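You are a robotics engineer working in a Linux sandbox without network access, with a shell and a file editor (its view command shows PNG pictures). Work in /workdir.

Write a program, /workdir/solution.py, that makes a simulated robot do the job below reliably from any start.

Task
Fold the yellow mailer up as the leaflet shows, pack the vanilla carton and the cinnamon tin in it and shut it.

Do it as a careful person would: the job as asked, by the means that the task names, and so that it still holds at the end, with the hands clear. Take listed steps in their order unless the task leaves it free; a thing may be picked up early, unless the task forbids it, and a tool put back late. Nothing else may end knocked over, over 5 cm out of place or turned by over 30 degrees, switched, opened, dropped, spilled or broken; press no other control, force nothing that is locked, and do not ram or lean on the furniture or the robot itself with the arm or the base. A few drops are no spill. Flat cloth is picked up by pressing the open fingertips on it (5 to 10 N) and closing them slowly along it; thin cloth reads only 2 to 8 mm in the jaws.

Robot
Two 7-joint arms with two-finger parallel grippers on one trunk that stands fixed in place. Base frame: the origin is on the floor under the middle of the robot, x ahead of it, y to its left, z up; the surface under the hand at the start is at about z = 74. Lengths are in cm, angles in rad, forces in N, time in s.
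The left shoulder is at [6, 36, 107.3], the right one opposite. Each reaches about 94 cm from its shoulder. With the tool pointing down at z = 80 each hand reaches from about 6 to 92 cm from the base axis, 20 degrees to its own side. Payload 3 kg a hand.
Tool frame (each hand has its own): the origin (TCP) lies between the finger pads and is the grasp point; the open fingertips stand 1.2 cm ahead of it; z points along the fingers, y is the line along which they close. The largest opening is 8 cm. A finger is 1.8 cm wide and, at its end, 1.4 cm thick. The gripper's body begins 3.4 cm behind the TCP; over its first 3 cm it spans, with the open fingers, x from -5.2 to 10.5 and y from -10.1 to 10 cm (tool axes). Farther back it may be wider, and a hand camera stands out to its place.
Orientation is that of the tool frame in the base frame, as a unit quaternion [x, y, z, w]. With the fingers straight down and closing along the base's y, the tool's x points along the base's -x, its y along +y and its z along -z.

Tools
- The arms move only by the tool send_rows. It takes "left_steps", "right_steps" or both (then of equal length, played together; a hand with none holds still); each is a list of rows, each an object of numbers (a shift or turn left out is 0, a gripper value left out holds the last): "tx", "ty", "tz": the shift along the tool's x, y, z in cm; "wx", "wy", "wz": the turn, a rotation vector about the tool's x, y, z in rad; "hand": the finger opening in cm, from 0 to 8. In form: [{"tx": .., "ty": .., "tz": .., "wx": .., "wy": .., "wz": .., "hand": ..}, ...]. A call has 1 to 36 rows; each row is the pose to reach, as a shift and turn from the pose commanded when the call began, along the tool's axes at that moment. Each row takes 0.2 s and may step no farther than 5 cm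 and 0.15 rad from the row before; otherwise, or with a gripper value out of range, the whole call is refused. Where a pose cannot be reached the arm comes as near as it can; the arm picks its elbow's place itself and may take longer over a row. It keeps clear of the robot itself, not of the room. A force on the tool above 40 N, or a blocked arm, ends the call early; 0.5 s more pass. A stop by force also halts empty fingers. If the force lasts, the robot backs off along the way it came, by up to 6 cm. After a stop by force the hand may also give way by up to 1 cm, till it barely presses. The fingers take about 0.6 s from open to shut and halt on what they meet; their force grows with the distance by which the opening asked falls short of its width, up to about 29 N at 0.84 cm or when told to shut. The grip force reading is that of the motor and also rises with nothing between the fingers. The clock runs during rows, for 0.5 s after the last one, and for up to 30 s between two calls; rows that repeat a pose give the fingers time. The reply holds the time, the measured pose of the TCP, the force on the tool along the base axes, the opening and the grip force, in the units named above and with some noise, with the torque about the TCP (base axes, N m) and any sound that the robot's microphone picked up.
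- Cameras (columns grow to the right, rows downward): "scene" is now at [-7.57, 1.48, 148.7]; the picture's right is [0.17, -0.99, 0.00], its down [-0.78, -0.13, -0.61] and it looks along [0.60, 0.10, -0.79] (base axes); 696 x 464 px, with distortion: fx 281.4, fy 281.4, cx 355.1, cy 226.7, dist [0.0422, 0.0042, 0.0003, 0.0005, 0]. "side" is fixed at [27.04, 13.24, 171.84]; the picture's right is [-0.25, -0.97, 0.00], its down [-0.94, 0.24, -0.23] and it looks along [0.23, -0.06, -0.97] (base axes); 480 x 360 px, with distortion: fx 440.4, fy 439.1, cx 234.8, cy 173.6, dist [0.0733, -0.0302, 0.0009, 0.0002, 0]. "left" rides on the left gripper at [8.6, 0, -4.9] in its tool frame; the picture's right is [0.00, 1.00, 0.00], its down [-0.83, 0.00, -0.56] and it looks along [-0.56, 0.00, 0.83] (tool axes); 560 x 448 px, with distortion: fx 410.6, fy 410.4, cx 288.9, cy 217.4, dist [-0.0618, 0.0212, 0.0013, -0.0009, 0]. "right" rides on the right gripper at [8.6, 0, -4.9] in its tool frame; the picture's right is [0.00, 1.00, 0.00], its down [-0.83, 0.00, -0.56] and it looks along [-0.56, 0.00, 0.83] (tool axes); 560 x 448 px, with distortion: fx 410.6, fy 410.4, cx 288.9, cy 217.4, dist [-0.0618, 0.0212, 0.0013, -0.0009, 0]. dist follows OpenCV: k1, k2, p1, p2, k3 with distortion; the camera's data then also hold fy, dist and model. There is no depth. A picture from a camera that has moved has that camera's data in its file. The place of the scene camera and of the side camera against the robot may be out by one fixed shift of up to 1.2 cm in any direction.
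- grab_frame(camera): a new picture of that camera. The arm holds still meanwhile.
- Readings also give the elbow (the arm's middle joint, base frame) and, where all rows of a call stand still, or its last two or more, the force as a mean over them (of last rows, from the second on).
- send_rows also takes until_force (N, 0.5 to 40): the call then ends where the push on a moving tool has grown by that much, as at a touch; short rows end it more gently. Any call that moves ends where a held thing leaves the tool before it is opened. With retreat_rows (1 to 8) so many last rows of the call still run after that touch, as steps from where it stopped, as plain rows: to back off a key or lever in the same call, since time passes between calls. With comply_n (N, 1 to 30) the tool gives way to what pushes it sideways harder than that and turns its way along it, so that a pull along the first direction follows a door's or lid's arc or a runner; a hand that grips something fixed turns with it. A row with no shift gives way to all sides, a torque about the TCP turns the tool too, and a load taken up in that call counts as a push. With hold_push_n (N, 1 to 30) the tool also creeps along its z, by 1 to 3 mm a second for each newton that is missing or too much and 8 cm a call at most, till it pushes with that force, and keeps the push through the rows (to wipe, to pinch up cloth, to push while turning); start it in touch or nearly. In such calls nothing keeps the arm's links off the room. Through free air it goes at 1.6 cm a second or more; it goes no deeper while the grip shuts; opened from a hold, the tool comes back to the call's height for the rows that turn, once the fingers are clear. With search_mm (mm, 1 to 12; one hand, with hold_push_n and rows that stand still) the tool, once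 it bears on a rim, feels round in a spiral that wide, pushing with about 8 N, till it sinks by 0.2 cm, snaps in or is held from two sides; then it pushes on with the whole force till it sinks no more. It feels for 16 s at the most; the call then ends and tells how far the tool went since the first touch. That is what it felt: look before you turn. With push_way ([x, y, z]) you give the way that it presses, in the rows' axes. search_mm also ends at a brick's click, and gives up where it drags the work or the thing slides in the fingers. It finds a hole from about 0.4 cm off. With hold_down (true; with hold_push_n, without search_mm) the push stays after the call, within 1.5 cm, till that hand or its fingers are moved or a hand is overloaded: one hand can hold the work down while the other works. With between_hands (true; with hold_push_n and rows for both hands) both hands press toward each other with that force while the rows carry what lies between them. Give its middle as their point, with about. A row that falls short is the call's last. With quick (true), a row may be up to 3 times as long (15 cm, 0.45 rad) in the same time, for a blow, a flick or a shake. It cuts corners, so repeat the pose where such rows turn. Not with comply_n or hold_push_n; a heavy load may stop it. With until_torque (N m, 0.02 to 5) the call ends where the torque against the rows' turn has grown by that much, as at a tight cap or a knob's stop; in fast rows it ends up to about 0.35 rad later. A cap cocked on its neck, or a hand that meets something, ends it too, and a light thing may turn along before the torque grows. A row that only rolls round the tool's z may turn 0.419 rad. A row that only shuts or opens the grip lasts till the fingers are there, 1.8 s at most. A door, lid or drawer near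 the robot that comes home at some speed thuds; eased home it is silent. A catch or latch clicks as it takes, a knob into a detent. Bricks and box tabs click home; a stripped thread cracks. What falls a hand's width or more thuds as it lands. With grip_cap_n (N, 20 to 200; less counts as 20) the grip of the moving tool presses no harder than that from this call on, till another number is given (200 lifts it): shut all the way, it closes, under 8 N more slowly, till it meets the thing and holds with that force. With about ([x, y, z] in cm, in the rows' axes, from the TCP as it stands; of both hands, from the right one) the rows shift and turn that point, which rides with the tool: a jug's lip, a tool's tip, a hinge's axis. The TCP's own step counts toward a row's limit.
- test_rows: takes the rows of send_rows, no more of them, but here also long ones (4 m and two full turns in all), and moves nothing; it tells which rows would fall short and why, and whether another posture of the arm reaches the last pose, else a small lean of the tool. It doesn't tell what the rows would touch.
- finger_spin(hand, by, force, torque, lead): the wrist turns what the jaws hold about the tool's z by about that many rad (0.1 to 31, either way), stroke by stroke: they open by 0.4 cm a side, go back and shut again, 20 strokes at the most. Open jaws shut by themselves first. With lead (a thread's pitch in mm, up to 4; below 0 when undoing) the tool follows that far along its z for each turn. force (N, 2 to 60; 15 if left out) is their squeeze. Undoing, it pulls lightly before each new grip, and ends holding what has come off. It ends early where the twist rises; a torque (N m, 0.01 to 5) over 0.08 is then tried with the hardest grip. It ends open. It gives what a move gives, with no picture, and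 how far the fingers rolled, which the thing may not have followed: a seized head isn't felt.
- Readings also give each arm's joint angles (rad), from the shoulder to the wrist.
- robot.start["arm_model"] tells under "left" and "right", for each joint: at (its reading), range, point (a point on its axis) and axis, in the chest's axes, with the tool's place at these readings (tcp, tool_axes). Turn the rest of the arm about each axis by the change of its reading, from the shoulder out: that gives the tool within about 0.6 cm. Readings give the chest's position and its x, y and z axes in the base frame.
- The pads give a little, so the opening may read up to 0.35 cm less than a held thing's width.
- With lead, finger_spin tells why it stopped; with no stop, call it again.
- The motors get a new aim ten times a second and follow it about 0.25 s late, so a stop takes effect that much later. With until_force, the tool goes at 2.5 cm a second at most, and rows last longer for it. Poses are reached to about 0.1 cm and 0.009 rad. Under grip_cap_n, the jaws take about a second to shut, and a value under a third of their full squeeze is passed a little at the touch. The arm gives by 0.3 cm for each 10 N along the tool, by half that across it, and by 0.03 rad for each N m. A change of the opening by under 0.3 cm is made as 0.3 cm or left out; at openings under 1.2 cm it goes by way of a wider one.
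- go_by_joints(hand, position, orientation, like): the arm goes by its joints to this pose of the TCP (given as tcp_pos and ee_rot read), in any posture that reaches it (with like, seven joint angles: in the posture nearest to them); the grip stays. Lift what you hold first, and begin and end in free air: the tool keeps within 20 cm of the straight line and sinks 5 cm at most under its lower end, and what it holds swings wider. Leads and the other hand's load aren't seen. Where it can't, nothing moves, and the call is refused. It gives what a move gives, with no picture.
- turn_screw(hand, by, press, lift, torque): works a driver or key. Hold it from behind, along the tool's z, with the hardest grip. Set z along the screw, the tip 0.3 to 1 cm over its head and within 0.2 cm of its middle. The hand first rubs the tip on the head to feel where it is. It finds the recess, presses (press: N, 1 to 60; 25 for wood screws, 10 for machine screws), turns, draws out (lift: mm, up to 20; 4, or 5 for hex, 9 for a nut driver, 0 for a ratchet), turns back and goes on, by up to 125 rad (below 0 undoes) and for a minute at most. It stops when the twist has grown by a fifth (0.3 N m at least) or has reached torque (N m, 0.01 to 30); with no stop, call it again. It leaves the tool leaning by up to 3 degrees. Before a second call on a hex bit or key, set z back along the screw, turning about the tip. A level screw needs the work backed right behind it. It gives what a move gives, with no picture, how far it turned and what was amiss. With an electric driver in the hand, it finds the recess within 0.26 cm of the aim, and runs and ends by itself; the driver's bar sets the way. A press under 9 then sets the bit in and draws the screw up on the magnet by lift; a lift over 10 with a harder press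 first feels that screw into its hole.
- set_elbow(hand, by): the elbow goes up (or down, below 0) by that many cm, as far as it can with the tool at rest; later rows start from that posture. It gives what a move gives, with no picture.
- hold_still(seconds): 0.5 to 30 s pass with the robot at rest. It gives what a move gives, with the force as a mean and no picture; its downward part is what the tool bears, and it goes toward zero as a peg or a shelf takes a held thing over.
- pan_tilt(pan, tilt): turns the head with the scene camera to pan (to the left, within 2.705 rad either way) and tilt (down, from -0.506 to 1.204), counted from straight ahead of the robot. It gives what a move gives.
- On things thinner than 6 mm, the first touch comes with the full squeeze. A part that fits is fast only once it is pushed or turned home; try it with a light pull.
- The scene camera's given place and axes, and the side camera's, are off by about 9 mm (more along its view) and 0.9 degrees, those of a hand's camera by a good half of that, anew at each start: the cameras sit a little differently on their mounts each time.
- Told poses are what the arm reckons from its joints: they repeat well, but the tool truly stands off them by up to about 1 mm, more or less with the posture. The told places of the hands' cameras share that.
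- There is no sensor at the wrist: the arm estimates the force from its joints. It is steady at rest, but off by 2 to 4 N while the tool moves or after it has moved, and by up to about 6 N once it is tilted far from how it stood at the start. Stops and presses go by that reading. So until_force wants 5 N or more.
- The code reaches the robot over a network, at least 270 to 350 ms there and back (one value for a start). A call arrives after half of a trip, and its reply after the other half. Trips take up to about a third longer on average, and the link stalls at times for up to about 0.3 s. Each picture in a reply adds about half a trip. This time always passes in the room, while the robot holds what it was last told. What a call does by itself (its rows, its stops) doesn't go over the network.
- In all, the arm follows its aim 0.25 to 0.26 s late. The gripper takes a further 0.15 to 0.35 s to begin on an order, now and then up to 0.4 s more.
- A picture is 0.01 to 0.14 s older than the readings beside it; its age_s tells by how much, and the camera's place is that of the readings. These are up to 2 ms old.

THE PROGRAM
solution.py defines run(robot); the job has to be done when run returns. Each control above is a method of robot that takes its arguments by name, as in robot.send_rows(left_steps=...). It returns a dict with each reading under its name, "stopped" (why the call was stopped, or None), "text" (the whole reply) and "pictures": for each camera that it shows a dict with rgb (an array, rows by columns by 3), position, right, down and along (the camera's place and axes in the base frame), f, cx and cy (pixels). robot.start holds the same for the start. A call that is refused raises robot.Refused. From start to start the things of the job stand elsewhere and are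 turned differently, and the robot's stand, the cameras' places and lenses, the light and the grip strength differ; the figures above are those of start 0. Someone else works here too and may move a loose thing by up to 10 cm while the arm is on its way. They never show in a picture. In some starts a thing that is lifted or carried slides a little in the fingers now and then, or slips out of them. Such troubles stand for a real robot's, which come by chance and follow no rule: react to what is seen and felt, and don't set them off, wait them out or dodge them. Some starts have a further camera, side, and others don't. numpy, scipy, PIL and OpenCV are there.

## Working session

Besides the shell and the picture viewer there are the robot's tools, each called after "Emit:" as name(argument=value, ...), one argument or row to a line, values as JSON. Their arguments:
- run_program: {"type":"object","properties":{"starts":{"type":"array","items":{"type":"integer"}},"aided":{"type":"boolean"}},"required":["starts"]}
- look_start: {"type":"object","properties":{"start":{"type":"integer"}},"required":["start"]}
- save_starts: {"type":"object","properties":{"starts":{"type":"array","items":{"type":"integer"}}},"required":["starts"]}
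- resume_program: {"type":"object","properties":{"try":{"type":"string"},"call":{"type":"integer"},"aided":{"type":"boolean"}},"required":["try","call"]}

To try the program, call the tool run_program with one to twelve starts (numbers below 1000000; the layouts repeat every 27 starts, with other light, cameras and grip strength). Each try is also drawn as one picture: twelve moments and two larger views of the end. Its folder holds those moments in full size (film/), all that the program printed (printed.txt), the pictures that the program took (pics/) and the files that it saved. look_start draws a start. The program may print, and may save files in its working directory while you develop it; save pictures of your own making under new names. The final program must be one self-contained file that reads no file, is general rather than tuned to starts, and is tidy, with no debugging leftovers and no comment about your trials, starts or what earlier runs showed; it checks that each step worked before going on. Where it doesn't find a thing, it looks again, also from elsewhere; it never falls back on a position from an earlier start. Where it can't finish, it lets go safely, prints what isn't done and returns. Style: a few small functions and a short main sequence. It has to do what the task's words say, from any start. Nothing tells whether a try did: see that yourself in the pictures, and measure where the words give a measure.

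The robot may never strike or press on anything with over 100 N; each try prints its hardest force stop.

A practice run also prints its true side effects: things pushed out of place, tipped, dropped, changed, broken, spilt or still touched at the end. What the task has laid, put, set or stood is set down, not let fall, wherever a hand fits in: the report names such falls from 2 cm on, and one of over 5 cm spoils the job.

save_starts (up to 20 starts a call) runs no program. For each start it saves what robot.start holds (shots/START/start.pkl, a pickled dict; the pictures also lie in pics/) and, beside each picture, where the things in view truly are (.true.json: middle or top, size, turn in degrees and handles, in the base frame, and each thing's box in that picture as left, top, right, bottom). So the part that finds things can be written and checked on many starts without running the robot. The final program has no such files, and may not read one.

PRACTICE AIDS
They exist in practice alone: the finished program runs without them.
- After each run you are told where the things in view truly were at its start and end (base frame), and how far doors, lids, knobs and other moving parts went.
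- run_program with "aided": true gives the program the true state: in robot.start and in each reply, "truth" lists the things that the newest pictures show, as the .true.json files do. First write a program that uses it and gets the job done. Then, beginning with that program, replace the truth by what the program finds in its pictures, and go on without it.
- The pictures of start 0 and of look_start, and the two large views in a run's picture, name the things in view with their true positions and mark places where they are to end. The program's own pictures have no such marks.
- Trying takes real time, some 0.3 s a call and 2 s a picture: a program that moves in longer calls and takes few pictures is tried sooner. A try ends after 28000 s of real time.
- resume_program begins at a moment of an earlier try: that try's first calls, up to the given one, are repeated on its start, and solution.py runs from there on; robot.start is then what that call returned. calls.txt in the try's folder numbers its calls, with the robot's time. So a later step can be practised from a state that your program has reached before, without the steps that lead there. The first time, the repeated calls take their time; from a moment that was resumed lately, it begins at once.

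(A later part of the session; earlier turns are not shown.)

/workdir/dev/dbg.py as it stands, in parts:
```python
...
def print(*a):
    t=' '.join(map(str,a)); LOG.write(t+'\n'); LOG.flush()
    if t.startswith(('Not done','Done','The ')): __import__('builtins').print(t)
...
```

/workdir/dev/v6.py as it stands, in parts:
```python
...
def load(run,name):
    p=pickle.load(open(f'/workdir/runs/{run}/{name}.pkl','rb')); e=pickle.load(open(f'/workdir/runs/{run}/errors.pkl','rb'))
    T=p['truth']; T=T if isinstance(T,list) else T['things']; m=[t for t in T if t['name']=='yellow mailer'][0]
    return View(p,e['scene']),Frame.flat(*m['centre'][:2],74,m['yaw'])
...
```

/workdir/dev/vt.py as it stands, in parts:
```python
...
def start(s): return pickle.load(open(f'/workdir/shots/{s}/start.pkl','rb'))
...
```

Emit:
resume_program(
  try="075_start128",
  call=170,
  aided=true,
)

```text
start 128: the program ran to its end; ended at 362 s after 22 calls; force stops 0; side effects: gift mailer front is still touched; picture: runs/076_start128/film.png
truly, at the start (base frame, cm): yellow mailer middle [44.5, -8.7, 74.1], turned -81.0 degrees; vanilla carton middle [53.9, 17.1, 74.8], turned 95.0 degrees; yellow mailer inside top [44.9, -8.6, 74.3], turned -81.0 degrees; cinnamon tin middle [58.1, -24.6, 74.8], turned 17.0 degrees; yellow mailer right inner wall middle [47.4, -26.8, 74.1], turned to 0.0 degrees (shut 90.0, open 0.0); yellow mailer right wall top middle [46.9, -23.6, 74.1], turned to 0.0 degrees (shut 90.0, open 0.0); yellow mailer right outer wall middle [46.4, -20.3, 74.1], turned to -0.0 degrees (shut 90.0, open 0.0); yellow mailer right front ear middle [38.1, -20.7, 74.1], turned to -0.0 degrees (shut 90.0, open 0.0); yellow mailer left back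 ear middle [50.9, 3.3, 74.1], turned to 0.0 degrees (shut 90.0, open 0.0); yellow mailer left lid wing middle [59.3, 3.7, 74.1], turned to 0.0 degrees (shut 90.0, open 0.0); yellow mailer right back ear middle [54.3, -18.1, 74.1], turned to 0.0 degrees (shut 90.0, open 0.0); yellow mailer left inner wall middle [41.6, 9.4, 74.1], turned to 0.0 degrees (shut 90.0, open 0.0); yellow mailer left wall top middle [42.1, 6.2, 74.1], turned to 0.0 degrees (shut 90.0, open 0.0); yellow mailer left outer wall middle [42.7, 3.0, 74.1], turned to -0.0 degrees (shut 90.0, open 0.0); yellow mailer front wall middle [36.3, -10.0, 74.1], turned to 0.0 degrees (shut 90.0, open 0.0); yellow mailer right lid wing middle [62.5, -15.8, 74.1], turned to 0.0 degrees (shut 90.0, open 0.0)
truly, at the end (base frame, cm): yellow mailer middle [50.0, -1.4, 74.1], turned -90.0 degrees; vanilla carton middle [66.9, 25.0, 74.8], turned -180.0 degrees; yellow mailer inside top [50.4, -1.4, 74.3], turned -90.0 degrees; cinnamon tin middle [66.6, -27.0, 74.8], turned 1.0 degrees; yellow mailer left front ear middle [44.5, 9.4, 77.0], turned to 0.0 degrees (shut 90.0, open 0.0); yellow mailer front wall middle [44.5, -1.4, 77.1], turned to 89.5 degrees (shut 90.0, open 0.0); yellow mailer left outer wall middle [49.9, 10.4, 74.2], turned to 0.2 degrees (shut 90.0, open 0.0); yellow mailer left wall top middle [49.9, 13.7, 74.2], turned to -0.0 degrees (shut 90.0, open 0.0); yellow mailer left back ear middle [56.6, 9.5, 76.6], turned to 0.0 degrees (shut 90.0, open 0.0); yellow mailer back wall middle [56.7, -1.4, 76.8], turned to 62.5 degrees (shut 90.0, open 0.0); yellow mailer right front ear middle [47.0, -10.2, 77.0], turned to 82.9 degrees (shut 90.0, open 0.0); yellow mailer left inner wall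 middle [49.9, 16.9, 74.2], turned to 0.0 degrees (shut 90.0, open 0.0); yellow mailer left lid wing middle [60.4, 8.5, 84.1], turned to 0.4 degrees (shut 90.0, open 0.0); yellow mailer lid middle [60.4, -1.4, 84.1], turned to 1.2 degrees (shut 90.0, open 0.0); yellow mailer right back ear middle [54.7, -10.4, 77.7], turned to 77.8 degrees (shut 90.0, open 0.0); yellow mailer right outer wall middle [50.0, -13.0, 75.4], turned to 24.5 degrees (shut 90.0, open 0.0)
truly, parts that move: yellow mailer right inner wall turns from 90 (shut) to 0 (open) degrees: 0 at the start, 0 to 0.1 on the way, 0.1 at the end; yellow mailer right wall top turns from 90 (shut) to 0 (open) degrees: 0 at the start, 0 to 0.1 on the way, 0.1 at the end; yellow mailer right outer wall turns from 90 (shut) to 0 (open) degrees: -0 at the start, -2.5 to 54.2 on the way, 24.5 at the end; yellow mailer right front ear turns from 90 (shut) to 0 (open) degrees: -0 at the start, -0 to 162.4 on the way, 82.9 at the end; yellow mailer left back ear turns from 90 (shut) to 0 (open) degrees: 0 at the start, -0.2 to 0.4 on the way, 0 at the end; yellow mailer left lid wing turns from 90 (shut) to 0 (open) degrees: 0 at the start, 0 to 0.4 on the way, 0.4 at the end; yellow mailer right back ear turns from 90 (shut) to 0 (open) degrees: 0 at the start, 0 to 152.4 on the way, 77.8 at the end; yellow mailer left inner wall turns from 90 (shut) to 0 (open) degrees: 0 at the start, 0 to 0 on the way, 0 at the end
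```

```bash
cd /workdir; cat runs/076_start128/log.txt | cut -c1-170; python3 -c "
import pickle;s=pickle.load(open('shots/0/start.pkl','rb'));print([j['range'] for j in s['arm_model']['left']['joints']] if 'joints' in s['arm_model']['left'] else s['arm_model']['left'])"
```

```text
[50. -2. 74.] -89.99999999999999 {-1: array([0. , 0. , 0.1]), 1: array([0.  , 0.  , 0.04])}
5.0 [-0.3 -2.8  1.7] [ 0.1  -0.33  0.23] [-0.452  0.906  1.126  2.234 -1.21   0.951 -0.073] [-0.12  0.07  0.05]
10.0 [-2.3  0.3 -1.3] [ 0.   -0.28 -0.03] [-0.393  0.881  1.136  2.189 -1.145  1.059 -0.086] [-0.07  0.11  0.03]
15.0 [-0.9  1.2  1. ] [-0.01 -0.33  0.05] [-0.318  0.86   1.134  2.128 -1.087  1.173 -0.089] [-0.03  0.05  0.03]
20.0 [0.3 0.9 1.4] [-0.07 -0.21  0.19] [-0.243  0.846  1.122  2.068 -1.047  1.276 -0.091] [-0.05  0.02  0.03]
25.0 [1.  1.5 0.1] [-0.04 -0.19  0.2 ] [-0.157  0.841  1.1    1.993 -1.009  1.386 -0.094] [-0.07  0.01  0.03]
30.0 [-0.2  0.7  1. ] [ 0.09 -0.32 -0.03] [-0.072  0.864  1.082  1.902 -0.99   1.517 -0.098] [-0.04  0.05  0.05]
35.0 [-1.1  1.8  1.8] [ 0.01 -0.37 -0.01] [ 0.024  0.876  1.044  1.813 -0.97   1.625 -0.101] [-0.05  0.08  0.01]
40.0 [0.7 1.2 1. ] [-0.07 -0.27 -0.02] [ 0.127  0.901  1.002  1.705 -0.956  1.742 -0.113] [ 0.02 -0.01  0.1 ]
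45.0 [0.2 1.7 0.4] [ 0.17 -0.45  0.04] [ 0.232  0.934  0.955  1.593 -0.955  1.855 -0.133] [-0.02  0.05  0.02]
a row=41.5 rbe=77.9 rfe=83.0 bw=63.6 fw=83.4 l=1.3 rlw=None L 0,2,0 0.28 R 0,0,-1 5.96
50.0 [0.4 2.2 2.4] [ 0.02 -0.28  0.31] [ 0.335  0.977  0.908  1.47  -0.955  1.967 -0.154] [-0.03  0.04 -0.  ]
55.0 [1.  0.8 2.5] [-0.11 -0.21  0.27] [ 0.447  1.031  0.853  1.326 -0.969  2.084 -0.185] [-0.03 -0.01  0.04]
a row=51.4 rbe=77.8 rfe=82.9 bw=63.5 fw=82.8 l=1.3 rlw=None L 1,1,2 0.28 R 0,0,0 5.96
44.0 [-0.2  1.   1.7] [ 0.02 -0.57  0.09] [ 0.211  0.93   0.967  1.614 -0.955  1.838 -0.124] [-0.06  0.01  0.06]
33.0 [-1.   0.8  1.9] [ 0.02 -0.55  0.  ] [-0.003  0.859  1.045  1.847 -0.963  1.574 -0.105] [-0.02 -0.01  0.09]
22.0 [-0.4  0.2  2.3] [-0.18 -0.47  0.17] [-0.208  0.843  1.115  2.037 -1.026  1.323 -0.094] [-0.07 -0.01  0.09]
11.0 [-1.1 -1.6  1.4] [ 0.14 -0.42  0.17] [-0.365  0.857  1.127  2.175 -1.112  1.075 -0.086] [-0.05 -0.01  0.18]
0.0 [-1.4  0.4  2.2] [ 0.08 -0.42  0.14] [-0.483  0.918  1.094  2.264 -1.251  0.848 -0.073] [-0.07  0.06  0.2 ]
{'at': [0.02758, -0.06912, -0.00454, 2.1656, -0.00087, 1.04545, 0.02426], 'range': [[-2.86234, 2.86234], [-1.72788, 1.72788], [-2.86234, 2.86234], [0.10472, 3.03687], [-2.86234, 2.86234], [-0.57596, 3.12414], [-3.64774, 2.07694]], 'point': [[6.0, 36.0, 0.0], [6.0, 36.0, 0.0], [3.82, 36.06, 31.52], [12.05, 35.87, 32.09], [49.39, 35.01, 19.96], [49.39, 35.01, 19.96], [58.18, 34.8, 9.26]], 'axis': [[0.0, 0.0, -1.0], [0.0277, 0.9996, 0.0], [0.069, -0.0019, -0.9976], [0.023, 0.9997, -0.0003], [-0.8647, 0.0201, 0.5018], [0.0235, 0.9997, 0.0004], [0.0004, -0.0005, 1.0]], 'slides': [False, False, False, False, False, False, False], 'tcp': [58.18, 34.81, -0.74], 'tool_axes': [[-1.0, -0.0008, 0.0004], [-0.0008, 1.0, 0.0005], [-0.0004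, 0.0005, -1.0]]}
```

```bash
cd /workdir; grep -h 'still' runs/075*/log.txt runs/05[2-9]*/log.txt | awk '{print $0}' | python3 -c "
import sys,re
n=0
for l in sys.stdin:
    v=[float(x) for x in re.findall(r'-?\d+\.\d*',l)]; n+=1
    if abs(v[0])>.5 or abs(v[1])>.5 or abs(v[2])>1.6 or v[3]<.25: print(l.strip())
print(n)"; grep -c 'pick ' runs/075*/log.txt | tr '\n' ' '; grep -h 'pick ' runs/075*/log.txt runs/05[2-9]*/log.txt | awk '$NF<1.3'
```

```text
71
runs/075_start100/log.txt:4 runs/075_start107/log.txt:5 runs/075_start108/log.txt:4 runs/075_start110/log.txt:4 runs/075_start114/log.txt:4 runs/075_start117/log.txt:4 runs/075_start120/log.txt:4 runs/075_start122/log.txt:4 runs/075_start125/log.txt:3 runs/075_start128/log.txt:4 runs/075_start84/log.txt:4 runs/075_start91/log.txt:9    pick vanilla carton 152.0 0 0.0
   pick cinnamon tin -70.0 -28 0.0
   pick vanilla carton -96.0 0 0.0
   pick vanilla carton -166.0 0 0.0
```

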